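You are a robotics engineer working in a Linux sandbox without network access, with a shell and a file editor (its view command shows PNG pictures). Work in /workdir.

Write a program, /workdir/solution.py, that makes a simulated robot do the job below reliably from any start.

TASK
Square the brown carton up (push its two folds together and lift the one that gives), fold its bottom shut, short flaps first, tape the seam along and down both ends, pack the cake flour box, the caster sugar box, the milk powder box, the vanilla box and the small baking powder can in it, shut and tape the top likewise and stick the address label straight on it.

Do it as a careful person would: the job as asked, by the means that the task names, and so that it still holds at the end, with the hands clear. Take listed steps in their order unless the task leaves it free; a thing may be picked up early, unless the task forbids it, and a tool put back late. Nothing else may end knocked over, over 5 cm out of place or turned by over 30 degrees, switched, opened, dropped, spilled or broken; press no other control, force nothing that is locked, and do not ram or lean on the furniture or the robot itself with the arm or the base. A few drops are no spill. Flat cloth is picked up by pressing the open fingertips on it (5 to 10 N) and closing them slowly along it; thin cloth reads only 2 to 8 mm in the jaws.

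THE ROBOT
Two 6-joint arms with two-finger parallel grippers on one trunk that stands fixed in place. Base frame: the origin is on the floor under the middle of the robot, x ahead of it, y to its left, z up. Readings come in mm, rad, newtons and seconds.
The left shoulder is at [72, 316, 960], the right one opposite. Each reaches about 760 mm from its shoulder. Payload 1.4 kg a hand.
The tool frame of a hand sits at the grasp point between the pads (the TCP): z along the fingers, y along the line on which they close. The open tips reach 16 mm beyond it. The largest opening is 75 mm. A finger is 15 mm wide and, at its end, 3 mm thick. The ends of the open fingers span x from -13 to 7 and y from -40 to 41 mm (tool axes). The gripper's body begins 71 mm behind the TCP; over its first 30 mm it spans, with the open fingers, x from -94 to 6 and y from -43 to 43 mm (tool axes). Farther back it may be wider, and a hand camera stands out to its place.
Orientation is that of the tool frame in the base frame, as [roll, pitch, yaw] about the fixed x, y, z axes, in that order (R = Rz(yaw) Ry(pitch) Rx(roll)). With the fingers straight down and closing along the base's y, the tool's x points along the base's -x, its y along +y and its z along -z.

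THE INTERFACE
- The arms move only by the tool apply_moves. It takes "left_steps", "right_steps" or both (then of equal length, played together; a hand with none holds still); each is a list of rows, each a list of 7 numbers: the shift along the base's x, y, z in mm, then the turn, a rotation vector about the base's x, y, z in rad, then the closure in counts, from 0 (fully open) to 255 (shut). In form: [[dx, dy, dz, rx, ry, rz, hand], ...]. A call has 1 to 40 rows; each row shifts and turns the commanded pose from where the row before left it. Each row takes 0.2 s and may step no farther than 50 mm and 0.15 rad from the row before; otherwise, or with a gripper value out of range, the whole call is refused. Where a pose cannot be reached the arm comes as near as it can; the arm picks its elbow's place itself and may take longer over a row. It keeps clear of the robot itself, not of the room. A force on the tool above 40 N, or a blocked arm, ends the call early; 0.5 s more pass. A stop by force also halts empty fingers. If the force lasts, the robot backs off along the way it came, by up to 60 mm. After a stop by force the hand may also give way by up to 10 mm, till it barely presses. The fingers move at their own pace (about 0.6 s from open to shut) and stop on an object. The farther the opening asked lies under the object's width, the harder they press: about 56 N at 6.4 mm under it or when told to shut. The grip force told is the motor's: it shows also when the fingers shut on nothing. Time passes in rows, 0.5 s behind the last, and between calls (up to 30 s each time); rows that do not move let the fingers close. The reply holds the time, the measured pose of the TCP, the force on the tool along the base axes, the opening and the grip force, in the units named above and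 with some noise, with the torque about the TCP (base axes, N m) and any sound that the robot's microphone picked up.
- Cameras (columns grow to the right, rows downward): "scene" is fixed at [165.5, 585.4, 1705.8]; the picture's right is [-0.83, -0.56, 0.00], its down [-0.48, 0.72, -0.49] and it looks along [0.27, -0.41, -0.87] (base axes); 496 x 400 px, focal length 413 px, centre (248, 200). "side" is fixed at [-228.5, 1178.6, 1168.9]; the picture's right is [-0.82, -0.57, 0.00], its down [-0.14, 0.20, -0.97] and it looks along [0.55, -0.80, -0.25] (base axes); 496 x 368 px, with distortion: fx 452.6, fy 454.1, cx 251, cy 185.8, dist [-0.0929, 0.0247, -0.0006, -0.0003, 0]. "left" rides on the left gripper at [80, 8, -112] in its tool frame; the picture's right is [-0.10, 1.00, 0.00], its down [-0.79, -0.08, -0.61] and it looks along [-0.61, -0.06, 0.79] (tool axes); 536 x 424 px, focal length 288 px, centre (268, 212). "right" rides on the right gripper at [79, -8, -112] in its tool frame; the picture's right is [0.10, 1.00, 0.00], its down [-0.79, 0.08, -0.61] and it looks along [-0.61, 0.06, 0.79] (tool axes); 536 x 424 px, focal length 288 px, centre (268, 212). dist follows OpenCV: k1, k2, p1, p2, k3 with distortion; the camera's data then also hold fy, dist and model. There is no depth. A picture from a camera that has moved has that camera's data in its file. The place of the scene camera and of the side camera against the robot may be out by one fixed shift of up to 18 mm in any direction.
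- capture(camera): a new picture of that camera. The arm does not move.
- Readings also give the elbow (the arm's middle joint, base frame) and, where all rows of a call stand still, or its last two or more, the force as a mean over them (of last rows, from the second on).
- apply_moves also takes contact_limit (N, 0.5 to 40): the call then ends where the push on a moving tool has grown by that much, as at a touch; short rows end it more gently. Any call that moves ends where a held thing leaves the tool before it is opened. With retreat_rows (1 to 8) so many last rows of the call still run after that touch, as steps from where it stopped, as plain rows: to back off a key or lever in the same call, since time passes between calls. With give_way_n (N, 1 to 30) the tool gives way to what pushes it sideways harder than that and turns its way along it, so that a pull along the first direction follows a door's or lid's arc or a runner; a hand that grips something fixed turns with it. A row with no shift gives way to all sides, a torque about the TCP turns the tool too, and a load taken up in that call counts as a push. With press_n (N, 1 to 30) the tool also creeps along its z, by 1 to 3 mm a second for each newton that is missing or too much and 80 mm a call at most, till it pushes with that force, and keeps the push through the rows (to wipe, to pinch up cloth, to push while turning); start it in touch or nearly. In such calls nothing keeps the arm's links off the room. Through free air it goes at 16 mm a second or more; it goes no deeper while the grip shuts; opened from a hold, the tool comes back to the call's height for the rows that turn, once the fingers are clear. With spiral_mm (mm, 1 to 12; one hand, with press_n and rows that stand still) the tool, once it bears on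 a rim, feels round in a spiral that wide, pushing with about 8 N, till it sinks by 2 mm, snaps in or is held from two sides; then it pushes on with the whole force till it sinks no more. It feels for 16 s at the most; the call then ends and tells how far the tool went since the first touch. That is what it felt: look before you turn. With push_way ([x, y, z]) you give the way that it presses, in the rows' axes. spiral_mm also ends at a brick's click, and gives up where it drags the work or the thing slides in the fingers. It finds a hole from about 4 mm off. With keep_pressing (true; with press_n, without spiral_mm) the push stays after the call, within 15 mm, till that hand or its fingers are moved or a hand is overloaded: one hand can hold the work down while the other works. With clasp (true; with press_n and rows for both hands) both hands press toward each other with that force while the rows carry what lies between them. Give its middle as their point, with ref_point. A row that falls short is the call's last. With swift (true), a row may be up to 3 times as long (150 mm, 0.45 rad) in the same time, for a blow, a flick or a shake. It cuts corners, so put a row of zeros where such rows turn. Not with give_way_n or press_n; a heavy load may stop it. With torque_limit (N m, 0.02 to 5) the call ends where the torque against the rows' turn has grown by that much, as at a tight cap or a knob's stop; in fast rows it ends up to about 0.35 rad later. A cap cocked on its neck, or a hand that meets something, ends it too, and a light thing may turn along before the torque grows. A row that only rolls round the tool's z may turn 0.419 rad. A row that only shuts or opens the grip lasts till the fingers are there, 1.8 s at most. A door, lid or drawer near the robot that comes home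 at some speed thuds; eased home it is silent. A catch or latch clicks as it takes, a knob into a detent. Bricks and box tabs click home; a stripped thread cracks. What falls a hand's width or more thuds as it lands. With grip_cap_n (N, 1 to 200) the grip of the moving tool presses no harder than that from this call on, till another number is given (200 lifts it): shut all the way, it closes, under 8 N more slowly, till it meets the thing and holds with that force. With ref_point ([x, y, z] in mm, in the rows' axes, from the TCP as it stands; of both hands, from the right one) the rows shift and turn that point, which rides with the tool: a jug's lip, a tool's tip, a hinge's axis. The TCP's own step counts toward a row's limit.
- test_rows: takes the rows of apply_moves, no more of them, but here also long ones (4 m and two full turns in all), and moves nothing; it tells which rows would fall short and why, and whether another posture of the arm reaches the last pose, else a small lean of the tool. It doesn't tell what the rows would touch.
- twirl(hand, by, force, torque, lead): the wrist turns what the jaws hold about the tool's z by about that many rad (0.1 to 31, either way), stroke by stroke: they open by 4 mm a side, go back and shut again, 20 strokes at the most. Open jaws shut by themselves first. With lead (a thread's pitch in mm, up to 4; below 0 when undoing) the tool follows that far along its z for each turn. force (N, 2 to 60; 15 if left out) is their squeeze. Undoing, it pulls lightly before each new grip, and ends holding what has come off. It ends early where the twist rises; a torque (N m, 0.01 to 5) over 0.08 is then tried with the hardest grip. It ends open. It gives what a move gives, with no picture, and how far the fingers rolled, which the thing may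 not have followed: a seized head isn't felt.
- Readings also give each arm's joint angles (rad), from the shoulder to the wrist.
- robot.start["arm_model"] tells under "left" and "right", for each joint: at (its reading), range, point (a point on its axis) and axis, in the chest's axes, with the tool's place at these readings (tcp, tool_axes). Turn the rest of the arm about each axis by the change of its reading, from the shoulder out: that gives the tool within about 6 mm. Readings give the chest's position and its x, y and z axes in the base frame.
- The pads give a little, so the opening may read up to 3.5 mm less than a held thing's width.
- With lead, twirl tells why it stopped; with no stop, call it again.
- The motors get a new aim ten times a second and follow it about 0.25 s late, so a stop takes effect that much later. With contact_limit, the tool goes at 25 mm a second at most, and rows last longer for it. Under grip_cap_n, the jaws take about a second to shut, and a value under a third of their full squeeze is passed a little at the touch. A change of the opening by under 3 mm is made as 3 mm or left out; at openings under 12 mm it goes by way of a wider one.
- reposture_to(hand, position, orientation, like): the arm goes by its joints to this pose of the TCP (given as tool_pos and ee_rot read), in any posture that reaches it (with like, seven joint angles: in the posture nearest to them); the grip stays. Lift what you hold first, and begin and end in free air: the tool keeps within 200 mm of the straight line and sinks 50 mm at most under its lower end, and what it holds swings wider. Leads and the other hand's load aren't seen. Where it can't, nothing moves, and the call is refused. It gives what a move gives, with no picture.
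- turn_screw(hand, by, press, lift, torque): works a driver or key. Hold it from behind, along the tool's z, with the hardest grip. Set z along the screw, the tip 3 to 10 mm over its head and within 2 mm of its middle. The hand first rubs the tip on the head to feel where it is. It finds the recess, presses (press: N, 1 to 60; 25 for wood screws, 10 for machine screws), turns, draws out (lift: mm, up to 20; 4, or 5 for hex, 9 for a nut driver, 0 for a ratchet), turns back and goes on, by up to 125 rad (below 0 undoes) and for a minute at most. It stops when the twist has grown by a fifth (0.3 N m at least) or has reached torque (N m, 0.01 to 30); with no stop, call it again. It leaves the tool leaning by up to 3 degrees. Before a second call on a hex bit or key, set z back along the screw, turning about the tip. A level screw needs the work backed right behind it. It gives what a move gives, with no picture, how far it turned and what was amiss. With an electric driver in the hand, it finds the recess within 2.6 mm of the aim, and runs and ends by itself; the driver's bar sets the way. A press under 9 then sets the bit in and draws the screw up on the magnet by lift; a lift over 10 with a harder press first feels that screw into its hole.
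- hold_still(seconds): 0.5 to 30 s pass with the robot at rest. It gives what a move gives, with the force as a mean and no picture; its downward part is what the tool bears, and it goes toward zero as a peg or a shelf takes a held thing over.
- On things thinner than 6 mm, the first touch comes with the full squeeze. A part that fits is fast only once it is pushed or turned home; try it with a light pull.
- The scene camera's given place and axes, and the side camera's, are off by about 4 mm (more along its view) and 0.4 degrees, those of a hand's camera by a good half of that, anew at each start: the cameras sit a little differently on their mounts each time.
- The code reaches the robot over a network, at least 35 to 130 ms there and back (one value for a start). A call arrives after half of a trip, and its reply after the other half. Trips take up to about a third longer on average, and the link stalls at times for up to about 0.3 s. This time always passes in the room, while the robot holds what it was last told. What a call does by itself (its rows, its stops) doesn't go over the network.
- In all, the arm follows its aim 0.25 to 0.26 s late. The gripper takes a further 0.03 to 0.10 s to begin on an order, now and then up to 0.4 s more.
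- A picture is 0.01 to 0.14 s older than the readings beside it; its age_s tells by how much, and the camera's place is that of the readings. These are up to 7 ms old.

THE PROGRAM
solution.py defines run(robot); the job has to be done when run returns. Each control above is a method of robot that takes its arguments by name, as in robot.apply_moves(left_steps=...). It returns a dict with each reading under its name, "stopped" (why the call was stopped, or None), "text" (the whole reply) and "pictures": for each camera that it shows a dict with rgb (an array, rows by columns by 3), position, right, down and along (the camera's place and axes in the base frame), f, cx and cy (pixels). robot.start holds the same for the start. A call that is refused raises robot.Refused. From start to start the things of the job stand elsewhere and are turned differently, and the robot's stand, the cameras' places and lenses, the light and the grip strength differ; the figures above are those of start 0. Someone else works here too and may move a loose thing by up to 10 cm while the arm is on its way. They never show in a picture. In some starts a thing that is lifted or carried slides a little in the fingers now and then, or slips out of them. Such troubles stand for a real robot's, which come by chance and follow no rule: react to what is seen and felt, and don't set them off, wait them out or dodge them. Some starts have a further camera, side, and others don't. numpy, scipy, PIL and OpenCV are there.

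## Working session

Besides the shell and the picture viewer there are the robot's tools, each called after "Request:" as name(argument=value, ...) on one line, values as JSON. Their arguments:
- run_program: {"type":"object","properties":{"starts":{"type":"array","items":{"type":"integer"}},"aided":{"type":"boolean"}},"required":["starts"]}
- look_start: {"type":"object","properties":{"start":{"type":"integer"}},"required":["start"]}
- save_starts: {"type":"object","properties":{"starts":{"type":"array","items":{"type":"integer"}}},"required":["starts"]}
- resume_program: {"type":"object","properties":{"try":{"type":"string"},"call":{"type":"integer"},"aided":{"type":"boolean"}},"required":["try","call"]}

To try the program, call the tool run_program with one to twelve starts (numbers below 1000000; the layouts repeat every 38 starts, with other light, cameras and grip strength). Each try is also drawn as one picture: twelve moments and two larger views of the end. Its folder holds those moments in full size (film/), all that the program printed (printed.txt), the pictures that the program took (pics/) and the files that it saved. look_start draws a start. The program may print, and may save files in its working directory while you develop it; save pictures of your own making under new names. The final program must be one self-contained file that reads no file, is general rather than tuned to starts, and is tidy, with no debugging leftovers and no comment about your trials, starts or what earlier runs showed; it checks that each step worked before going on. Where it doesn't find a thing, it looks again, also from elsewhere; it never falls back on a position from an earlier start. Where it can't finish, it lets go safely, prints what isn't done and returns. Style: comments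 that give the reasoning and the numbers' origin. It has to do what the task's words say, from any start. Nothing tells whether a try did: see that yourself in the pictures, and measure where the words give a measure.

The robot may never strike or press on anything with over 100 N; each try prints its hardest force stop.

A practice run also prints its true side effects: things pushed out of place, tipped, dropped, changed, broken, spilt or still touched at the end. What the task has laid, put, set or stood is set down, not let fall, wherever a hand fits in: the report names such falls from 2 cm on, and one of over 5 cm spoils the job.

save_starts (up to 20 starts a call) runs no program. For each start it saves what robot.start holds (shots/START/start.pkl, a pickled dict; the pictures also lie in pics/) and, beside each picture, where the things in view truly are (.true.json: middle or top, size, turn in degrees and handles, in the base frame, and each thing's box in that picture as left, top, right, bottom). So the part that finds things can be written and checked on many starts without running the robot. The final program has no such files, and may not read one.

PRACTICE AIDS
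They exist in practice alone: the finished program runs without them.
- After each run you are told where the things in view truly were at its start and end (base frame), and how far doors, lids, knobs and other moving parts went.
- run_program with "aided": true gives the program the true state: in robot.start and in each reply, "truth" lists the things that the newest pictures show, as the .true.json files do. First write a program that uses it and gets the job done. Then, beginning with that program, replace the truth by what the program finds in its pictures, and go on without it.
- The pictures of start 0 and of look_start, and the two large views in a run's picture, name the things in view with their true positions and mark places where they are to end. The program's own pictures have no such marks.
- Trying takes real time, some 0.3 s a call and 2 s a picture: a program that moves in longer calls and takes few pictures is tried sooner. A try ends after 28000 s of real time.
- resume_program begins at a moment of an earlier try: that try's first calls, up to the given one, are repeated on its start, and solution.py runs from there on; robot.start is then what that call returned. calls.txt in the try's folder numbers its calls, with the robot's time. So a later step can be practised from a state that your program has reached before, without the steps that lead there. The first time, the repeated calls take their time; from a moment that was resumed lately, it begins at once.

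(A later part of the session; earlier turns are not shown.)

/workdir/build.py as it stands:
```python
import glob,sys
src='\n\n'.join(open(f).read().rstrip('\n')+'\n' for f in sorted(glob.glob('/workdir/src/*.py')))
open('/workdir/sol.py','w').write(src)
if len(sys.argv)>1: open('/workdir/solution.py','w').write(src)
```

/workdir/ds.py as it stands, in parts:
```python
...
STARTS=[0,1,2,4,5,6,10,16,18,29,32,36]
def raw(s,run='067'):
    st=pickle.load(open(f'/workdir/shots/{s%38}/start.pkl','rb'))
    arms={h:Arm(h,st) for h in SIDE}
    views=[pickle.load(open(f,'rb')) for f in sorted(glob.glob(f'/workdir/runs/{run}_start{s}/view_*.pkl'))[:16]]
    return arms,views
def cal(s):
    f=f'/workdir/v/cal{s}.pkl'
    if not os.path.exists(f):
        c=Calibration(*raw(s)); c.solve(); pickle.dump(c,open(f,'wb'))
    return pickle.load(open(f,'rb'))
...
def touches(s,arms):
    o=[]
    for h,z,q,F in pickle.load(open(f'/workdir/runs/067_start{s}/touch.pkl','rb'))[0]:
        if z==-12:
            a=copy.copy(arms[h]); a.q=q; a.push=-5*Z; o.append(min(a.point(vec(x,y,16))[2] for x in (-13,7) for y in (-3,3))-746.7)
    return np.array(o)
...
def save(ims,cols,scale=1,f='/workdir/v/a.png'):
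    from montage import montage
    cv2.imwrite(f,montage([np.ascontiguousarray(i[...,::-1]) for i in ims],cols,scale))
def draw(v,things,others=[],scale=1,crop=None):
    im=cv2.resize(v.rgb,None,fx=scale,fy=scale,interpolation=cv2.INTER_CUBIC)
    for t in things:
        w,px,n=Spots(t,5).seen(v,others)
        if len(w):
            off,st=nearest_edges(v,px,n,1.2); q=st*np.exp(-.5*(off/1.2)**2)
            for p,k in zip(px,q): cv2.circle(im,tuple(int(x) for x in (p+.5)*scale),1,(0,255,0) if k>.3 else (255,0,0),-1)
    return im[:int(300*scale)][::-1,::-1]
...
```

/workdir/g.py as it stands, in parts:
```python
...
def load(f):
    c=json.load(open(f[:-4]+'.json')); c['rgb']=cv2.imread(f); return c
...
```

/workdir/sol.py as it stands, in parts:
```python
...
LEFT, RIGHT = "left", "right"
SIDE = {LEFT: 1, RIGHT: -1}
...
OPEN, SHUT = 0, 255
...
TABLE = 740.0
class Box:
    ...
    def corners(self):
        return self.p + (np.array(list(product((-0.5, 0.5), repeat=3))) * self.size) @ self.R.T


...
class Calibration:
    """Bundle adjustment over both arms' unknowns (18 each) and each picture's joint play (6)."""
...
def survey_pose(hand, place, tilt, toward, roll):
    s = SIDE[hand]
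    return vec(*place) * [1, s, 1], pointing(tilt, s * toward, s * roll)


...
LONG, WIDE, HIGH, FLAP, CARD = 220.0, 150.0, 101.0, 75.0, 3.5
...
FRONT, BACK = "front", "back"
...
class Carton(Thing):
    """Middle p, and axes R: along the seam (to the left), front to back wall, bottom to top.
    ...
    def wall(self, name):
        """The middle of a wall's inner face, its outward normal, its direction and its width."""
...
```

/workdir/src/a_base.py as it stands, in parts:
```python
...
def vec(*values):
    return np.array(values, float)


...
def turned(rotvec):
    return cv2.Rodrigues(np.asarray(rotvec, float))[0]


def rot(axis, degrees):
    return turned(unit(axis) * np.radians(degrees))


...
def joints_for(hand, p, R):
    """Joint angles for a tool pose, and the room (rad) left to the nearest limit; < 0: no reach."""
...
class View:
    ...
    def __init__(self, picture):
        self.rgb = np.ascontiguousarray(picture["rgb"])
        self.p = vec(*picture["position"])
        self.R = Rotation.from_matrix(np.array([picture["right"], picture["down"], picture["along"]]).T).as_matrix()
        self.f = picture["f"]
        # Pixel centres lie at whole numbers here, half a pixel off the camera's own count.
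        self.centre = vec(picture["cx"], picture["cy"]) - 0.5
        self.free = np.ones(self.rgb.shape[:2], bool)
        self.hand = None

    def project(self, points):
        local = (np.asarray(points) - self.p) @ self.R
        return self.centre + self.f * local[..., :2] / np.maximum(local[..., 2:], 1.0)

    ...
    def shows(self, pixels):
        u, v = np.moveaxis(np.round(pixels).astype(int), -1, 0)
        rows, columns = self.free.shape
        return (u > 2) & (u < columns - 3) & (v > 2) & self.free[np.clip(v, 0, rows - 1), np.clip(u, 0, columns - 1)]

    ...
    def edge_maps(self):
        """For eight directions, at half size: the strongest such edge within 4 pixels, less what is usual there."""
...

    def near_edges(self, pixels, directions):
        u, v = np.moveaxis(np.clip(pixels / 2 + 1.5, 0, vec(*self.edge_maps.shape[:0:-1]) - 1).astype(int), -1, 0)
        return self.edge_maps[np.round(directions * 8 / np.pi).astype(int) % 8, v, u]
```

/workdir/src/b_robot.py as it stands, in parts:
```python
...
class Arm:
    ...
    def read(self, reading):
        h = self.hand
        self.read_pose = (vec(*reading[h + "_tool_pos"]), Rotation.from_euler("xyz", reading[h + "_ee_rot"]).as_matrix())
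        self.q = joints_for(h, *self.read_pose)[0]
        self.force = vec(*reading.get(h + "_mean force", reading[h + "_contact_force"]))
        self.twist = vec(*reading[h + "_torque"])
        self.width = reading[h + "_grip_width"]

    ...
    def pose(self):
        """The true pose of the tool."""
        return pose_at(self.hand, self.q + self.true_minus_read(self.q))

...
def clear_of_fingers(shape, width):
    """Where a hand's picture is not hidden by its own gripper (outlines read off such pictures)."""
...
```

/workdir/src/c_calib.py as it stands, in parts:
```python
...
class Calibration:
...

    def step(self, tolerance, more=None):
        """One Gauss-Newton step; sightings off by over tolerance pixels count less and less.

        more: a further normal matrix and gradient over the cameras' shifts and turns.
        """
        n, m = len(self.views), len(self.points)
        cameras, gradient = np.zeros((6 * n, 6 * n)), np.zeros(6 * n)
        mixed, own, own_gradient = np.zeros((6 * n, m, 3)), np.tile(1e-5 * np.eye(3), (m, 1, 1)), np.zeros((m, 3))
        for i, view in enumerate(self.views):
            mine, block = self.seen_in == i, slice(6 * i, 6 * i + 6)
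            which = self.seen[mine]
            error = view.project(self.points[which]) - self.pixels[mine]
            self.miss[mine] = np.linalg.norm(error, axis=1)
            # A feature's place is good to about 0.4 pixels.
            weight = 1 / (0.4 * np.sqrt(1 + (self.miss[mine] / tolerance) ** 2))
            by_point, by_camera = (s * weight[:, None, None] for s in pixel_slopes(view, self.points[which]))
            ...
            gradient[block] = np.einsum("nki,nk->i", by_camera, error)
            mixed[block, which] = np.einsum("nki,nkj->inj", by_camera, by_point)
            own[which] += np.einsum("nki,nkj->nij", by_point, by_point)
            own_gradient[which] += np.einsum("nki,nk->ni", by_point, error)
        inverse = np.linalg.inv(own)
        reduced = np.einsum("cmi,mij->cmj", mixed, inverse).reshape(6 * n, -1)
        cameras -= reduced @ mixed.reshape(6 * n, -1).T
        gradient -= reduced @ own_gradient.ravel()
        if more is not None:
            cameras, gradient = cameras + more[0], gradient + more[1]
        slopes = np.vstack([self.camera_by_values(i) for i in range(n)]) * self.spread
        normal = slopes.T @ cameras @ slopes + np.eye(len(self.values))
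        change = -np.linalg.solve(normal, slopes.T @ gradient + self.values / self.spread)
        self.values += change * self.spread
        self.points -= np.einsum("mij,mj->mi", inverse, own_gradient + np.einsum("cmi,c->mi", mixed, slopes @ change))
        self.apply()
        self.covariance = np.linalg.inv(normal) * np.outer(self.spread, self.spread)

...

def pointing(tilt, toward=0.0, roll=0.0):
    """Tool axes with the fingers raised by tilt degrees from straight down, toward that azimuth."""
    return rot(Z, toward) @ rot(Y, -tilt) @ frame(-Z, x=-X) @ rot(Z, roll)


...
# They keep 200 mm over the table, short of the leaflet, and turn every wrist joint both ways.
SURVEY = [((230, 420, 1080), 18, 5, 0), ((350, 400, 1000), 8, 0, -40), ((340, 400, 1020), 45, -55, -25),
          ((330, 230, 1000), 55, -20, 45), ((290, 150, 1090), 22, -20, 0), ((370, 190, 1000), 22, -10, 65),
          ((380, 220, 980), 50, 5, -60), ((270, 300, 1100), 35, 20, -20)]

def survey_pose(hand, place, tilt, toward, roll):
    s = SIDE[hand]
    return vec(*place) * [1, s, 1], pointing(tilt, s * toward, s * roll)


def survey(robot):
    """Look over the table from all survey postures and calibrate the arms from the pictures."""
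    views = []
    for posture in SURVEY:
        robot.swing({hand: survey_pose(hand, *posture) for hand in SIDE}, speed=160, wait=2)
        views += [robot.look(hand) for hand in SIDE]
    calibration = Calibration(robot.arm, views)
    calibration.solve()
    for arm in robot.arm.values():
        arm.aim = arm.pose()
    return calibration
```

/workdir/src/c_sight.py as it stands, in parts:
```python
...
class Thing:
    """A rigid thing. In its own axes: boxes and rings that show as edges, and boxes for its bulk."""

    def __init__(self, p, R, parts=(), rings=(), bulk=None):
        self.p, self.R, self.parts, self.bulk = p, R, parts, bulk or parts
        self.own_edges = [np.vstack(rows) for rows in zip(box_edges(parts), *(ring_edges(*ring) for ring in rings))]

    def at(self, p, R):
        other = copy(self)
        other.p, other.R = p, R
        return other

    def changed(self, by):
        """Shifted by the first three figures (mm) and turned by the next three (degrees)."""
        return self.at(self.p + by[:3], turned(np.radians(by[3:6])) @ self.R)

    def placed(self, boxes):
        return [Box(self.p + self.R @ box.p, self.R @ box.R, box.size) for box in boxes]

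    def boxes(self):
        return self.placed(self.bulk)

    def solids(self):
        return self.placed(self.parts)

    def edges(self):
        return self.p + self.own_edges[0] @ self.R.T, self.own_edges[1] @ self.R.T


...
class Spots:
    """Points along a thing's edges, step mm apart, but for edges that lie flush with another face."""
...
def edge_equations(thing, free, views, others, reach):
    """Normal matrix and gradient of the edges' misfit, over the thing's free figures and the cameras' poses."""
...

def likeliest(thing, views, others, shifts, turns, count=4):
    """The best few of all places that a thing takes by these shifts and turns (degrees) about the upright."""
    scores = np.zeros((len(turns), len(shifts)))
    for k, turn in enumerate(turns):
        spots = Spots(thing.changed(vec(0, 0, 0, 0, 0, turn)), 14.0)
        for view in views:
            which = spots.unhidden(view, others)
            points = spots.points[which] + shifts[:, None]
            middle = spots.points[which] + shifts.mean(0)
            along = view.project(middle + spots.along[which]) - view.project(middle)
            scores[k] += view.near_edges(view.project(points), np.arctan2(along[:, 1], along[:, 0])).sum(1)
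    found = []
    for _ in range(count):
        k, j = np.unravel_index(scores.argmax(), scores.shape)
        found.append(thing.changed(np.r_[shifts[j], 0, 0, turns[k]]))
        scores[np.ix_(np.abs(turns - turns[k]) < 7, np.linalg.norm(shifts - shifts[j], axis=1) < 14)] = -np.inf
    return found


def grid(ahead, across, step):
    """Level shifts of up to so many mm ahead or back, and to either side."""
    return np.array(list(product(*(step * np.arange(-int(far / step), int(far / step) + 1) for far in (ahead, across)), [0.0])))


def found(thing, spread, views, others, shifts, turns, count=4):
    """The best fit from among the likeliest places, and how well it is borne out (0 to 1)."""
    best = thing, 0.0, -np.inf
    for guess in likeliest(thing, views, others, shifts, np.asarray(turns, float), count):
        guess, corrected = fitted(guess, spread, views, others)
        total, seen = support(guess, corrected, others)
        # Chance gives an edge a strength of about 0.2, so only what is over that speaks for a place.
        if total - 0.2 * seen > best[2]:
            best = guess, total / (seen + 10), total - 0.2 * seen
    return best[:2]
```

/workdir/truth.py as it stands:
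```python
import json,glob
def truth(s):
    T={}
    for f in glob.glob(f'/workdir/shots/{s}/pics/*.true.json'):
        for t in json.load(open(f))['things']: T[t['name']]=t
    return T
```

View /workdir/v/a.png

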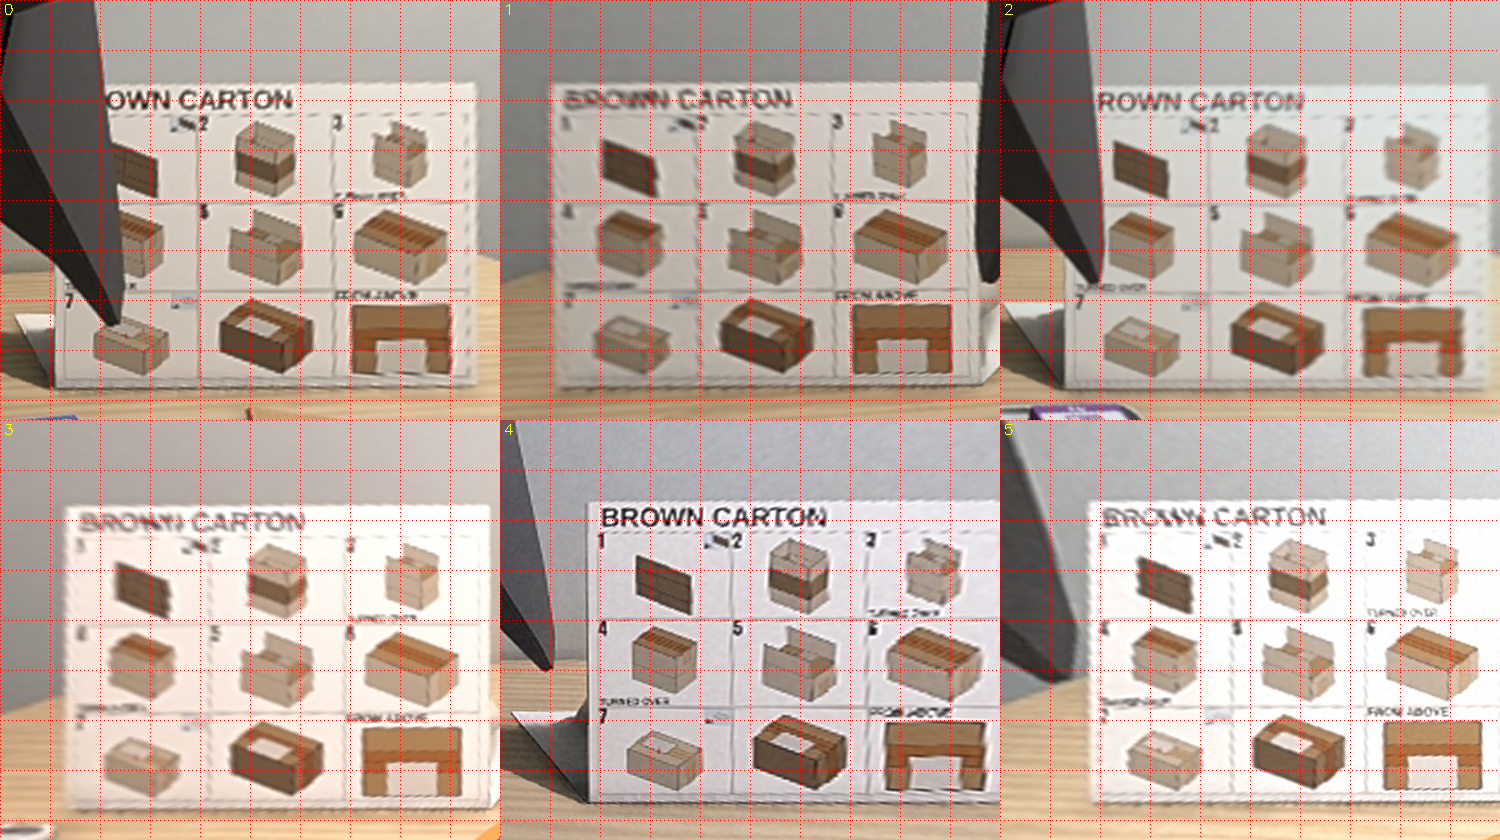

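```bash
cd /workdir; python3 - <<'E'
s=open('/workdir/src/c_sight.py').read()
s=s.replace('''    """A rigid thing. In its own axes: boxes and rings that show as edges, and boxes for its bulk."""

    def __init__(self, p, R, parts=(), rings=(), bulk=None):
        self.p, self.R, self.parts, self.bulk = p, R, parts, bulk or parts
''','''    """A rigid thing. In its own axes: boxes and rings that show as edges, and boxes for its bulk.

    A coloured one has paint: its hue (degrees), its least saturation, and points that show them.
    """

    paint = None

    def __init__(self, p, parts=(), rings=(), bulk=None, paint=None):
        self.p, self.R, self.parts, self.bulk, self.paint = vec(*p), np.eye(3), parts, bulk or parts, paint
''')
s=s.replace('''        spots = Spots(thing.changed(vec(0, 0, 0, 0, 0, turn)), 14.0)
        for view in views:
''','''        turned_thing = thing.changed(vec(0, 0, 0, 0, 0, turn))
        spots = Spots(turned_thing, 14.0)
        for view in views:
''')
s=s.replace('''np.arctan2(along[:, 1], along[:, 0])).sum(1)
''','''np.arctan2(along[:, 1], along[:, 0])).sum(1)
            scores[k] += 0.6 * len(middle) * paint_shown(turned_thing, view, shifts)
''')
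s=s.replace('''def likeliest(''','''def paint_shown(thing, view, shifts=np.zeros((1, 3))):
    """For each shift, how far the picture has the thing's colour where it would then be (0 to 1)."""
    if thing.paint is None:
        return np.zeros(len(shifts))
    hue, saturation, points = thing.paint
    return view.coloured(view.project(thing.p + points @ thing.R.T + shifts[:, None]), hue, saturation).mean(1)


def likeliest(''')
s=s.replace('''        if total - 0.2 * seen > best[2]:
            best = guess, total / (seen + 10), total - 0.2 * seen
''','''        merit = total - 0.2 * seen + 0.5 * seen * np.mean([paint_shown(guess, view) for view in views])
        if merit > best[2]:
            best = guess, total / (seen + 10), merit
''')
open('/workdir/src/c_sight.py','w').write(s)
s=open('/workdir/src/a_base.py').read()
s=s[:s.index("    def near_edges")]+'''    def half_size(self, pixels):
        """Rows and columns in the maps, which are of half the size and have a border of zeros."""
        last = (vec(*self.free.shape[::-1]) + 1) // 2 + 1
        return tuple(np.moveaxis(np.clip(pixels / 2 + 1.5, 0, last).astype(int), -1, 0)[::-1])

    def near_edges(self, pixels, directions):
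        return self.edge_maps[(np.round(directions * 8 / np.pi).astype(int) % 8, *self.half_size(pixels))]

    def coloured(self, pixels, hue, saturation):
        """How much more of a colour there is at these pixels than all round them. Colour casts shift hues by 12 degrees."""
        if hue not in self.colour_maps:
            h, s, v = np.moveaxis(cv2.cvtColor(self.rgb.astype(np.float32) / 255, cv2.COLOR_RGB2HSV), -1, 0)
            like = (np.abs((h - hue + 180) % 360 - 180) < 18) * np.clip((s - saturation) / 0.15, 0, 1) * (v > 0.15) * self.free
            self.colour_maps[hue] = np.pad((cv2.blur(like, (5, 5)) - cv2.blur(like, (121, 121)))[::2, ::2], 1)
        return self.colour_maps[hue][self.half_size(pixels)]
'''
s=s.replace("        self.hand = None\n","        self.colour_maps = {}\n")
open('/workdir/src/a_base.py','w').write(s)
s=open('/workdir/src/c_calib.py').read()
s=s.replace('''    def step(self, tolerance, more=None):
        """One Gauss-Newton step; sightings off by over tolerance pixels count less and less.

        more: a further normal matrix and gradient over the cameras' shifts and turns.
        """
        n, m = len(self.views), len(self.points)
        cameras, gradient = np.zeros((6 * n, 6 * n)), np.zeros(6 * n)
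''','''    def step(self, tolerance, more=(0, 0)):
        """One Gauss-Newton step; sightings off by over tolerance pixels count less and less.

        more: a further normal matrix and gradient over the cameras' shifts and turns, which are returned.
        """
        n, m = len(self.views), len(self.points)
        cameras, gradient = np.zeros((6 * n, 6 * n)), np.zeros(6 * n)
''')
s=s.replace('''        if more is not None:
            cameras, gradient = cameras + more[0], gradient + more[1]
''','''        cameras, gradient = cameras + more[0], gradient + more[1]
''')
a=s.index("        self.covariance ="); b=s.index("def pointing")
s=s[:a]+'''        return slopes @ change

    def solve(self):
        for k in range(22):
            self.step(max(0.6, 20 * 0.8 ** k))

    def refine(self, things, names):
        """Go on with the edges of the named things as well: their known sizes and heights fix scale and level."""
        free = np.array(SLIDES) > 0
        for reach in (4, 3, 2, 2, 1.5, 1.2, 1.2):
            more, equations = [0, 0], {}
            for name in names:
                matrix, gradient = edge_equations(things[name], free, self.views, bulk_of(things, name), reach)
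                own, mixed = np.linalg.inv(matrix[:3, :3] + 0.01 * np.eye(3)), matrix[:3, 3:]
                more = [more[0] + matrix[3:, 3:] - mixed.T @ own @ mixed, more[1] + gradient[3:] - mixed.T @ own @ gradient[:3]]
                equations[name] = own, mixed, gradient[:3]
            change = self.step(0.6, more)
            for name, (own, mixed, gradient) in equations.items():
                things[name] = things[name].changed(np.eye(6)[free].T @ -own @ (gradient + mixed @ change))


'''+s[b:]
open('/workdir/src/c_calib.py','w').write(s)
E
cat > src/e_things.py <<'E'
# ----------------------------------------------------------------------------------------------
# The other things, with sizes as measured in pictures. All start at the middle of where they may be.
# ----------------------------------------------------------------------------------------------
TRAY_FLOOR, BOARD_TOP = TABLE + 4, TABLE + 8
SLIDES = (10, 10, 0, 0, 0, 6)          # spreads for a thing that stands on a known level
UNLEVELLED = (10, 10, 4, 0, 0, 6)      # the same while the cameras' heights are in doubt
FLOUR, SUGAR, MILK, VANILLA, CAN = "cake flour box", "caster sugar box", "milk powder box", "vanilla box", "baking powder can"


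def block(middle, *size):
    return Box(middle, np.eye(3), size)


def packet(hue, *size):
    """A box on the tray. Its faces bear white labels, so its colour shows near their rims."""
    rim = np.array([(x, y, 0.5) for x, y in product((-0.46, -0.2, 0.2, 0.46), (-0.43, 0.43))]) * size
    return Thing((450, 420, TRAY_FLOOR + size[2] / 2), [block(0 * Z, *size)], paint=(hue, 0.15, rim))


GOODS = {FLOUR: packet(219, 110, 55, 40), SUGAR: packet(341, 90, 50, 35), MILK: packet(135, 70, 45, 30),
         VANILLA: packet(274, 75, 30, 28),
         CAN: Thing((450, 420, TRAY_FLOOR + 20), rings=[(20 * Z, 25, 1), (-20 * Z, 25, -1)], bulk=[block(0 * Z, 50, 50, 40)],
                    paint=(28, 0.42, np.array(list(product((-10, 10), (-10, 10), (-5, 10))))))}
TRAY = Thing((430, 390, TABLE + 6), [block(0 * Z, 220, 320, 12)])
BOARD = Thing((470, -390, TABLE + 4), [block(0 * Z, 340, 280, 8)])
LEAFLET = Thing((660, 60, TABLE), [Box(rot(Y, 30) @ vec(1, 0, 148.5), rot(Y, 30), (2, 420, 297))])


def flat_carton():
    """The carton as it comes: bottom flaps toward the robot, the end walls risen by 2 degrees."""
    return Carton(vec(450, 20, TABLE + CARD + WIDE / 2 * np.sin(np.radians(2))), np.column_stack([Y, Z, X]), 2.0)


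def bulk_of(things, but):
    return [box for name, thing in things.items() if name != but for box in thing.boxes()]
E
python3 build.py
cat > t23.py <<'E'
from ds import *
for s in (STARTS if len(sys.argv)<2 else map(int,sys.argv[1:])):
    c=cal(s); T=TT.truth(s); t=time.time(); th={}; Q={}
    for v in c.views: v.colour_maps={}
    L,R=c.views[::2],c.views[1::2]
    for n,k,V,g,tu in [('carton',flat_carton(),c.views[6:12],grid(160,200,8),range(-36,37,3)),('leaflet',LEAFLET,c.views[4:10],grid(160,160,8),range(-27,28,3)),('board',BOARD,R,grid(130,130,8),range(-24,25,3))]+[(n,k,L,grid(260,260,8),range(0,180,10) if n!=CAN else [0]) for n,k in GOODS.items()]+[('tray',TRAY,L,grid(170,170,8),range(0,180,4))]:
        th[n],Q[n]=found(k,UNLEVELLED,V,bulk_of(th,n),g,tu,3)
    print(s,'%.0fs'%(time.time()-t),' '.join('%s %.2f'%(n[:4],q) for n,q in Q.items()))
    for n,k in th.items(): k.p[2]=dict(GOODS,carton=flat_carton(),leaflet=LEAFLET,board=BOARD,tray=TRAY)[n].p[2]
    t0=touches(s,c.arms); c.refine(th,[n for n in th if n not in('tray',CAN)])
    tn=lambda n:'small '+n if n==CAN else {'board':'tape board','tray':'white goods tray'}.get(n,n)
    print('   ',t0,'->',touches(s,c.arms),'%.0fs'%(time.time()-t),*[(vec(*T[tn(n)]['centre'])-k.p)[:2] for n,k in th.items() if tn(n) in T],(vec(*T['brown carton']['centre'])-th['carton'].wall(FRONT)[0])[:2])
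    for v in c.views:
        for a in ('gradients','edge_maps'): v.__dict__.pop(a,None)
        v.colour_maps={}
    pickle.dump((c,th),open(f'v/ref{s}.pkl','wb'))
E
(python3 t23.py 0 1 2 4 5 6 > /tmp/o1 &  python3 t23.py 10 16 18 29 32 36 > /tmp/o2; wait; cat /tmp/o1 /tmp/o2)
```

```text
0 14s cart 0.61 leaf 0.74 boar 0.57 cake 0.62 cast 0.62 milk 0.62 vani 0.62 baki 0.44 tray 0.64
10 16s cart 0.60 leaf 0.70 boar 0.59 cake 0.70 cast 0.72 milk 0.70 vani 0.67 baki 0.52 tray 0.72Traceback (most recent call last):
  File "/workdir/t23.py", line 10, in <module>
    t0=touches(s,c.arms); c.refine(th,[n for n in th if n not in('tray',CAN)])
  File "/workdir/ds.py", line 24, in touches
    a=copy.copy(arms[h]); a.q=q; a.push=-5*Z; o.append(min(a.point(vec(x,y,16))[2] for x in (-13,7) for y in (-3,3))-746.7)
      ^^^^^^^^^
AttributeError: 'function' object has no attribute 'copy'
Traceback (most recent call last):
  File "/workdir/t23.py", line 10, in <module>
    t0=touches(s,c.arms); c.refine(th,[n for n in th if n not in('tray',CAN)])
  File "/workdir/ds.py", line 24, in touches
    a=copy.copy(arms[h]); a.q=q; a.push=-5*Z; o.append(min(a.point(vec(x,y,16))[2] for x in (-13,7) for y in (-3,3))-746.7)
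      ^^^^^^^^^
AttributeError: 'function' object has no attribute 'copy'
```

```bash
cd /workdir; sed -i 's/copy\.copy(/copy(/' ds.py; export OPENBLAS_NUM_THREADS=1 OMP_NUM_THREADS=1
(python3 t23.py 0 1 2 4 5 6 > /tmp/o1 &  python3 t23.py 10 16 18 29 32 36 > /tmp/o2; wait; cat /tmp/o1 /tmp/o2)
```

```text
0 15s cart 0.61 leaf 0.74 boar 0.57 cake 0.62 cast 0.62 milk 0.62 vani 0.62 baki 0.44 tray 0.64
    [-3.3  0.6 -3.2 -0.9] -> [-2.2  2.6 -1.2  2.2] 16s [ 4.4 13.3] [-12.4  11.6] [-10.2  12.5] [-9.1 12.2] [-7.9 12.4] [-13.5  12.4] [-12.7   8. ] [-3.  10.7]
1 16s cart 0.56 leaf 0.73 boar 0.44 cake 0.68 cast 0.69 milk 0.36 vani 0.35 baki 0.42 tray 0.37
    [-4.8 -0.4 -4.3 -1.2] -> [-4.   2.5 -2.9  2.6] 17s [-9.7  8.8] [-7.4  8.7] [-307.1  223.9] [-288.2  153.1] [-8.7  8.5] [-232.1   44.8] [2.9 7.6]
2 15s cart 0.54 leaf 0.72 boar 0.49 cake 0.76 cast 0.72 milk 0.59 vani 0.50 baki 0.43 tray 0.65
    [-1.3  0.9 -1.   1.2] -> [0.5 1.4 1.7 2.5] 16s [12.5  3.4] [10.6  2.8] [-155.5   67.4] [-391.9 -125. ] [-180.6  -26.3] [ 9.3 -1.3] [13.7  2.5]
4 15s cart 0.58 leaf 0.73 boar 0.57 cake 0.74 cast 0.74 milk 0.71 vani 0.71 baki 0.57 tray 0.59
    [-3.7  1.4 -3.8  0.7] -> [-0.7  2.7 -0.5  2.8] 16s [9.4 0.8] [0.5 0.5] [ 6.6 -0.2] [ 5.7 -0.4] [ 5.8 -1.6] [2.4 0.4] [ 1.6 -5.7] [ 8.5 -1. ]
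5 15s cart 0.58 leaf 0.69 boar 0.45 cake 0.70 cast 0.71 milk 0.64 vani 0.57 baki 0.48 tray 0.69
    [-1.6 -0.9 -1.5 -0.7] -> [-0.4  0.6  0.2  1.3] 16s [15.2 -8.5] [12.4 -7.2] [12.8 -5.6] [11.6 -4.7] [ 6.8 -8.8] [ 6.3 -7.6]
6 16s cart 0.53 leaf 0.70 boar 0.48 cake 0.46 cast 0.69 milk 0.66 vani 0.66 baki 0.46 tray 0.74
    [-3.1 -2.4 -3.1 -2.1] -> [ 0.3 -0.4  1.   0.4] 16s [-231.1 -214.8] [12.2 -5. ] [ 7.6 -5.5] [13.  -6.4] [12.  -8.8] [10.  -5.3]
10 15s cart 0.60 leaf 0.70 boar 0.59 cake 0.70 cast 0.72 milk 0.70 vani 0.67 baki 0.52 tray 0.72
    [-3.7 -0.8 -3.9 -0.7] -> [-0.9  1.3 -0.7  2.1] 16s [-10.6  -8.3] [ 6.5 -7.2] [ 6.3 -6.2] [ 6.6 -5.5] [ 4.4 -5.3] [ 3.3 -6.7]
16 16s cart 0.60 leaf 0.66 boar 0.50 cake 0.72 cast 0.69 milk 0.74 vani 0.76 baki 0.49 tray 0.72
    [-5.1  2.  -4.7  1.8] -> [-2.9  4.8 -2.3  4.6] 16s [16.4 10.2] [ 1.1 10.3] [2.4 8.6] [3.1 6.6] [4.1 5.8] [0.6 0.7] [ 4.8 -1.6] [10.1  7.8]
18 16s cart 0.52 leaf 0.75 boar 0.45 cake 0.47 cast 0.73 milk 0.72 vani 0.70 baki 0.44 tray 0.34
    [-1.6  0.4 -1.2  0.9] -> [-0.7 -0.3  0.2  0.6] 17s [ 4.2 -3.9] [-321.4 -187.3] [15.4  0.4] [16.9  0.2] [18.2  0.7] [-391.4   34.9] [-255.2  -72.1] [ 8.4 -1.8]
29 15s cart 0.55 leaf 0.73 boar 0.49 cake 0.74 cast 0.71 milk 0.68 vani 0.31 baki 0.49 tray 0.73
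    [-0.8  5.2 -0.4  5.7] -> [-0.5  2.7  0.1  3.6] 16s [ 32.5 -11.6] [ 30.7 -11.5] [31.1 -8.9] [-226.1   51.3] [-156.6  -78. ] [ 25.7 -13.1] [ 24.  -10.8]
32 15s cart 0.61 leaf 0.72 boar 0.47 cake 0.68 cast 0.69 milk 0.57 vani 0.60 baki 0.53 tray 0.69
    [-6.1 -0.3 -5.8] -> [-2.9  3.6 -2. ] 16s [-4.   6.8] [-8.2  9.4] [-4.2 11.4] [-17.7  14.5] [-5.4 13. ] [1.8 7.7]
36 16s cart 0.61 leaf 0.73 boar 0.51 cake 0.69 cast 0.72 milk 0.68 vani 0.35 baki 0.47 tray 0.74
    [0.1 3.1 1.  2.7] -> [1.6 4.1 2.8 3.9] 17s [15.5  6.2] [14.7  6.5] [12.6  6.2] [-17.3  25.4] [11.1 -2.6] [19.5  5.4]
```

```bash
cd /workdir; cat > t24.py <<'E'
from ds import *
arms,views=raw(0)
def fake(h,pose,w=0):
    v=copy(views[0 if h==LEFT else 1]); v.p=pose[0]+pose[1]@v.on_tool[0]; v.R=pose[1]@v.on_tool[1]; v.free=clear_of_fingers(v.free.shape,w); return v
if __name__=='__main__':
  S=[((230, 420, 1080), 15, 5, 0), ((350, 400, 1000), 8, 0, -40), ((340, 400, 1020), 45, -55, -25),
          ((330, 230, 1000), 55, -20, 45), ((290, 150, 1090), 18, -20, 0), ((370, 190, 1000), 22, -10, 65),
          ((380, 220, 980), 40, 25, -60), ((260, 520, 1050), 12, 10, 30),((330,380,1060),25,40,10)]
  V=[fake(h,survey_pose(h,*p)) for p in S for h in SIDE]; print([round(joints_for(LEFT,*survey_pose(LEFT,*p))[1],2) for p in S])
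  print(np.degrees([joints_for(LEFT,*survey_pose(LEFT,*p))[0] for p in S]))
  N={}
  for s in range(38):
    for n,t in TT.truth(s).items():
        if n.endswith(('box','can','label','gun','carton')):
            P=Box(vec(*t['centre']),rot(Z,t['yaw']),t['size']).corners()
            N.setdefault(n,[]).append([v.shows(v.project(P)).mean()*(np.linalg.norm(v.p-P[0])<620) for v in V])
  for n,k in N.items(): k=np.array(k); print(n[:12],np.sort(k.sum(1))[:6],(10*k.mean(0)).astype(int))
E
python3 t24.py
```

```text
[np.float64(-0.0), np.float64(0.24), np.float64(0.1), np.float64(0.54), np.float64(0.07), np.float64(0.55), np.float64(0.35), np.float64(0.1), np.float64(0.29)]
[[-35.3 -12.6  91.4  88.2  82.5 -29.4]
 [-23.1  10.   88.6  74.1  86.9  17.1]
 [-37.    8.   91.7  82.4  45.  -67.8]
 [ 21.6 -41.1 143.9  22.2  91.3 -44.1]
 [ 33.6  -1.   79.4  84.2  94.2  12.9]
 [ 28.7  -0.8 103.1  56.7  96.9 -47.6]
 [ 20.6 -15.5 125.9  39.2 117.3  98. ]
 [-43.9   2.5  85.3  82.3  83.3 -63.3]
 [-12.2  -7.   93.3  71.2 101.4  15.6]]
brown carton [4.8 5.  5.1 5.2 5.2 5.4] [7 0 2 0 8 0 6 3 9 3 7 3 1 0 7 0 1 0]
cake flour b [2.8 2.9 3.1 3.4 3.8 3.9] [8 0 7 0 5 0 0 0 4 0 0 0 9 0 7 0 7 0]
caster sugar [3.5 3.5 4.4 4.5 4.5 4.5] [9 0 8 0 2 0 0 0 4 0 0 0 9 0 8 0 8 0]
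milk powder  [3.2 3.2 3.6 3.8 3.8 4. ] [9 0 8 0 1 0 0 0 1 0 0 0 9 0 8 0 7 0]
vanilla box [2.4 2.8 3.  3.2 3.2 3.5] [8 0 7 0 0 0 0 0 0 0 0 0 9 0 9 0 5 0]
small baking [2.6 2.8 2.8 3.2 3.2 3.4] [9 0 7 0 1 0 0 0 1 0 0 0 9 0 8 0 5 0]
address labe [3.5 3.5 3.5 4.  4.  4.2] [0 9 0 7 0 2 0 0 0 1 0 0 0 9 0 8 0 7]
red tape gun [4.  4.5 4.5 4.6 4.6 4.8] [0 8 0 6 0 5 0 1 0 5 0 3 0 6 0 6 0 5]
```

```bash
cd /workdir; python3 - <<'E'
s=open('/workdir/src/c_calib.py').read()
a=s.index("SURVEY = ["); b=s.index("def survey_pose")
s=s[:a]+'''SURVEY = [((235, 420, 1070), 17, 5, 0), ((350, 400, 1000), 8, 0, -40), ((340, 400, 1020), 45, -55, -25),
          ((330, 230, 1000), 55, -20, 45), ((290, 150, 1080), 20, -20, 0), ((370, 190, 1000), 22, -10, 65),
          ((380, 220, 980), 40, 25, -60), ((260, 520, 1050), 12, 10, 30), ((330, 380, 1060), 25, 40, 10)]


'''+s[b:]
s=s.replace('''    views = []
    for posture in SURVEY:''','''    views = []
    for arm in robot.arm.values():
        arm.grip = SHUT    # shut fingers hide less of the picture
    for posture in SURVEY:''')
open('/workdir/src/c_calib.py','w').write(s)
E
python3 build.py
cat >> ds.py <<'E'
class Par(Thing):
    def __init__(s,f,dims,p,R):
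        Thing.__init__(s,p,*f(*dims)); s.R=R; s.f=f; s.dims=np.array(dims,float)
    def changed(s,by):
        by=np.pad(by,(0,6+len(s.dims)-len(by))); return Par(s.f,s.dims+by[6:],s.p+by[:3],turned(np.radians(by[3:6]))@s.R)
def zoom(v,things,p,half=110,scale=3.,others=[]):
    im=draw(v,things,others,scale)[::-1,::-1]; u,w=(v.project(p)*scale).astype(int); h=int(half*scale); im=np.pad(im,((2*h,2*h),(2*h,2*h),(0,0)))
    return im[w+h+h//4:w+3*h-h//4,u+h:u+3*h][::-1,::-1]
E
cat > t25.py <<'E'
from ds import *
def gun(R,z,r,z2,k,z3,ha,hb,hz,hl,hw,hh,ra,rb,rz,rr):
    return [block(vec(ha,hb,hz),hl,hw,hh)],[(vec(34,7.5,z),R,1),(vec(34,7.5,z2),r,1),(vec(34,7.5,z3),k,1),(vec(ra,rb,rz),rr,1)]
def lab(l,w): return [block(0*Z,l,w,.4)],[]
def feed(l,w,h): return [block((h-75)/2*Z,l,w,h)],[]
ims=[]
for s in (0,4,10,32,36,16):
    c,th=pickle.load(open(f'v/ref{s}.pkl','rb')); T=TT.truth(s); l=T['address label']; G=rot(Z,l['yaw']+90); V=c.views[1::2]; o=[]
    L,q=found(Par(lab,(114,76),vec(*l['centre']),G),[10,10,3,0,0,5,2,2],V,o,grid(36,30,6),[0],2); sh=(vec(*l['centre'])-L.p)*[1,1,0]
    F,q2=found(Par(feed,(118,120,75),L.p*[1,1,0]+785*Z+L.R@vec(30,0,0),L.R),[10,10,0,0,0,5,4,4,2],V,L.boxes(),grid(12,12,6),[0],2)
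    print(s,'label %.2f'%q,L.p[2].round(1),L.dims,'feeder %.2f'%q2,L.R.T@(F.p-L.p),F.dims,'board',L.R.T@(th['board'].p-L.p))
    g=Par(gun,(55,24,38,26,12,29,-90,-17,0,126,22,28,141,-50,24,12.5),L.p*[1,1,0]+L.R@vec(89,147,777),L.R)
    g,q=found(g,[10,10,0,0,0,0]+[4]*16,V,F.boxes(),grid(12,12,6),[0],2); print('    gun %.2f'%q,L.R.T@(g.p-L.p),g.dims)
    if s in(4,10):
        for i in (1,3,13): ims.append(zoom(c.views[i],[g,L,F],g.p,100,2.7))
save(ims,3)
E
python3 t25.py
```

```text
0 label 0.85 822.3 [115.4  77.2] feeder 0.69 [ 30.7  -0.6 -37.3] [107.3 119.1  72.3] board [ 84.1  72.  -78.3]
    gun 0.78 [ 90.3 148.9 -45.3] [ 53.3  23.8  37.6  24.1  12.   29.  -89.  -19.   -0.2 128.8  20.8  27.9 141.  -50.   24.   12.5]
4 label 0.81 822.8 [115.   77.4] feeder 0.66 [ 30.3  -0.1 -37.8] [107.3 118.2  72.1] board [ 84.8  71.9 -78.8]
    gun 0.77 [ 90.6 148.8 -45.8] [ 53.2  23.   37.4  23.4  12.   29.  -87.3 -18.8  -0.2 124.9  21.   27.4 141.  -50.   24.   12.5]
10 label 0.81 822.6 [115.2  77.6] feeder 0.67 [ 29.8   0.1 -37.6] [106.5 117.5  72.6] board [ 85.8  71.3 -78.6]
    gun 0.76 [ 90.1 148.9 -45.6] [ 52.9  23.2  37.1  23.6  12.   29.  -88.8 -18.8   0.1 126.4  20.8  28.5 141.  -50.   24.   12.5]
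32 label 0.83 823.3 [114.6  77.2] feeder 0.71 [ 30.6   0.2 -38.3] [106.9 118.5  73.1] board [ 84.7  71.8 -79.3]
    gun 0.76 [ 89.9 148.7 -46.3] [ 53.1  24.1  37.4  24.4  12.   29.  -88.8 -18.8   0.6 128.   20.9  27.7 141.  -50.   24.   12.5]
36 label 0.80 824.8 [115.2  77.9] feeder 0.56 [ 26.4   0.9 -39.8] [114.5 119.   74.5] board [ 83.5  72.3 -80.8]
    gun 0.78 [ 91.2 150.  -47.8] [ 53.6  24.6  37.7  25.   12.   29.  -89.5 -19.4   0.7 129.   21.3  27.6 141.  -50.   24.   12.5]
16 label 0.84 821.9 [114.7  76.6] feeder 0.70 [ 31.3  -0.2 -36.9] [106.8 119.2  71.6] board [ 85.6  71.4 -77.9]
    gun 0.78 [ 91.2 148.8 -44.9] [ 53.4  22.9  37.6  23.2  12.   29.  -89.1 -18.5  -1.3 127.   19.8  29.6 141.  -50.   24.   12.5]
```

View /workdir/v/a.png

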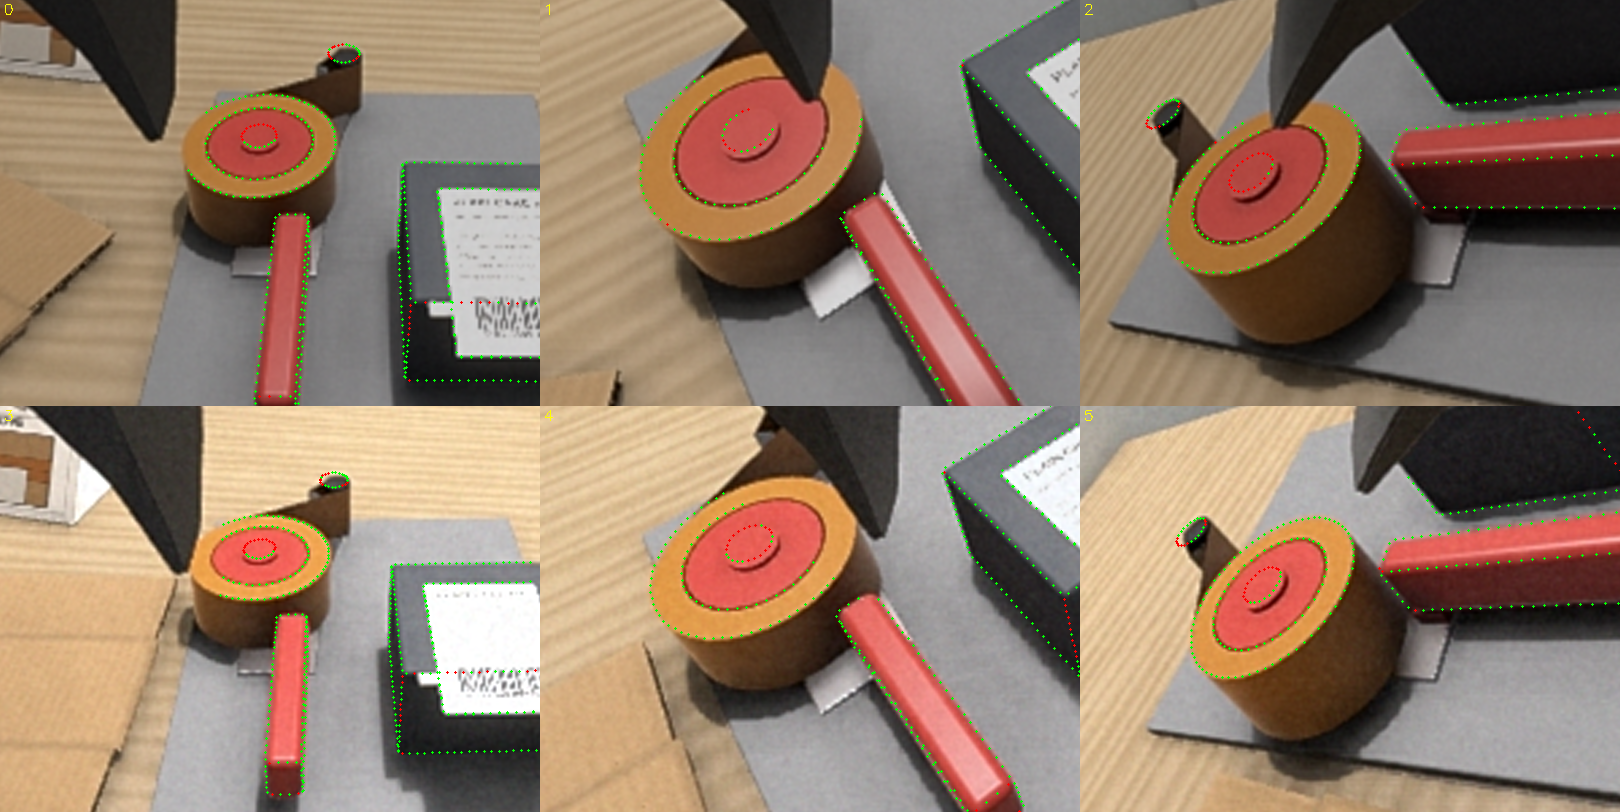

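```bash
cd /workdir
for r in 018 038 039 050 051 059 060 061 063 064; do echo "## $r"; tail -n +4 runs/${r}_start36/solution.py | cut -c1-230 | head -14; done
```

```text
## 018
    r,st=begin(robot,'009','cal')
    c=peek(r)['brown carton inside']; u=rot(Z,c['yaw']+90)@X
    s=square(r,vec(*c['top'][:2],740)+44.5*u,u); st.update(s)
    ck(r,'sq',st)
    a,B,u,v,R,tip=(st[k] for k in 'a B u v R tip'.split())
    at=lambda h,p:(p-R[h]@tip[h],R[h])
    def C(t,rad=149): t=np.radians(t); return B+rad*(-v*np.cos(t)+Z*np.sin(t))
    for h in SIDE: r.arm[h].push=(0*Z,tip[h])
    r.follow({LEFT:[at(LEFT,a+30*v+70*Z-20*u),at(LEFT,a+100*v+230*Z-120*u)]},speed=150); state(r,'left off')
    last=100
    for th in (115,130,145,160):
        r.follow({RIGHT:[at(RIGHT,C(t)) for t in np.linspace(last,th,4)[1:]]},speed=60,wait=2); w=wall(state(r,'at%d'%th))
        assert abs(w-th)<12
        out=[]
## 038
    r,st=begin(robot,'018','sq')
    c=carton_truth(r,Carton(vec(400,100,818),np.column_stack([Y,Z,X])))
    c=st['c']=overfold(r,c,138); ck(r,'over',st)
    r.shift(RIGHT,-120*Y+60*Z)
    c=st['c']=stand(r,c,(420,10),115); r.link.hold_still(seconds=3); c=st['c']=carton_truth(r,c); ck(r,'stood',st)
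    assert c.skew>81
    c=st['c']=short_flaps(r,c,BOTTOM,135); ck(r,'short',st)
    c=st['c']=long3(r,c,BOTTOM); ck(r,'long',st)
## 039
    r,st=begin(robot,'038','stood'); c=st['c']
    c=st['c']=short_flaps(r,c,BOTTOM,143,holds=(5,10,20)); r.link.hold_still(seconds=10); c=st['c']=carton_truth(r,c); ck(r,'short',st)
    c=st['c']=long_flaps(r,c,BOTTOM,96,holds=(10,30)); ck(r,'long',st)
## 050
    r,st=begin(robot,'039','short'); c=st['c']; g=Long(c,BOTTOM)
    r.travel({RIGHT:(vec(300,-330,1050),pointing(20,0))})
    c=st['c']=long8(r,c,BOTTOM); ck(r,'long',st)
## 051
    r,st=begin(robot,'050','long'); c=st['c']; g=Long(c,BOTTOM)
    r.travel({RIGHT:(vec(300,-330,1050),pointing(20,0))})
    d,S=press_shut(r,c,BOTTOM)
    r.link.hold_still(seconds=10)
    for F in (14,11,8): r.line(LEFT,*S(0,0),-F*Z,speed=50,wait=2); carton_truth(r,c,tag='%dN'%F); show(r,LEFT)
    r.follow({LEFT:[(*S(30,0),-4*Z),(*S(45,0),0*Z),S(75,0)]},speed=70,wait=1)
    c=st['c']=carton_truth(r,c,tag='rest')
    st['hold']=regrasp(r); print(st['hold'])
    ck(r,'gun',st)
## 059
    r,st=begin(robot,'053','ready'); c=st['c']; r.room.things.pop('gun')
    hold=st['hold']=(vec(65.3,-12,5),rot(Y,-7.1)@np.diag([1.,-1,-1])); gun_in_hand(r,hold)
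    c=st['c']=strip(r,c,hold)
    hold=true_hold(r,hold,'now') if __debug__ else hold
    st['G']=put_gun(r,(vec(465,-252,777),rot(Z,-45)),hold); ck(r,'strip1',st)
    c=yaw_stroke(r,c,80,(430,40)); c=yaw_stroke(r,c,(120-azimuth(c.R[:,0]))%180,(430,40))
    st['c']=relabel(c,1); ck(r,'yawed',st)
## 060
    r,st=begin(robot,'059','strip1'); c=st['c']; G=st['G'] if __debug__ else (vec(473,-245,777),rot(Z,-46)); r.room.things['gun']=gun_boxes(*G)
    c=st['c']=turn_round(r,c,120,(420,35)); ck(r,'yawed',st)
    r.travel({LEFT:PARK[LEFT]}); hold=st['hold']=take_gun(r,G); press_on(r,c); c=st['c']=strip(r,c,hold,50)
    hold=true_hold(r,hold,'now') if __debug__ else hold
    st['G']=put_gun(r,G,hold); ck(r,'strip2',st)
    c=st['c']=turn_over(r,c,(420,35)); ck(r,'upright',st)
## 061
    r,st=begin(robot,'060','strip2'); c=st['c']; r.room.things['gun']=gun_boxes(*st['G'])
    c=st['c']=turn_over(r,c,(415,35)); ck(r,'upright',st)
    c=splay(r,c)
    if not __debug__: c.flaps[BOTTOM,LEFT]=c.flaps[BOTTOM,RIGHT]=-60; r.room.things['carton']=c.boxes()
    r.travel({RIGHT:PARK[RIGHT]}); st['c']=c; ck(r,'splayed',st); packed=[]
    for n in GOODS: c=pack(r,c,n,packed)
    st['c']=c; ck(r,'packed',st)
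## 063
ex.carton_truth=lambda r,c,tag='':see(r,c,tag)
def run(robot):
    r,st=begin(robot,'061','packed'); c=st['c']; G=st['G']; r.room.things['gun']=gun_boxes(*G)
    for n in GOODS: r.room.things.pop(n)
    c=spread(r,c)
    if not __debug__: c.flaps[BOTTOM,FRONT]=c.flaps[BOTTOM,BACK]=-5; r.room.things['carton']=c.boxes()
    c=short2(r,c,{LEFT:160,RIGHT:148})
    if not __debug__: c.flaps[BOTTOM,LEFT]=c.flaps[BOTTOM,RIGHT]=85; r.room.things['carton']=c.boxes()
    c=slide(r,c,(450,18),107); r.travel({RIGHT:PARK[RIGHT]}); g=Long(c,BOTTOM)
    st['c']=c; ck(r,'short',st)
    c=crease(r,c,g.near,76,74)
    if not __debug__: c.flaps[BOTTOM,g.near]=42; r.room.things['carton']=c.boxes()
    c=crease(r,c,g.far,79,54)
    if not __debug__: c.flaps[BOTTOM,g.far]=30; r.room.things['carton']=c.boxes()
## 064
ex.carton_truth=lambda r,c,tag='':see(r,c,tag)
def run(robot):
    r,st=begin(robot,'063','short'); c=st['c']; G=st['G']; r.room.things['gun']=gun_boxes(*G); g=Long(c,BOTTOM)
    for n in GOODS: r.room.things.pop(n)
    c,way=hold_shorts(r,c)
    if not __debug__: c.flaps[BOTTOM,LEFT]=c.flaps[BOTTOM,RIGHT]=92; r.room.things['carton']=c.boxes()
    c=crease(r,c,g.near,76,74,held=way)
    if not __debug__: c.flaps[BOTTOM,g.near]=42; r.room.things['carton']=c.boxes()
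    c=crease(r,c,g.far,79,54)
    if not __debug__: c.flaps[BOTTOM,g.far]=30; r.room.things['carton']=c.boxes()
    assert min(c.flaps[BOTTOM,w] for w in (FRONT,BACK))>20
    st['c']=c; ck(r,'long',st); c=flatten(r,c)
    if not __debug__: c.flaps[BOTTOM,g.far]=c.flaps[BOTTOM,g.near]=50; r.room.things['carton']=c.boxes()
    st['c']=c; ck(r,'flat',st)
```

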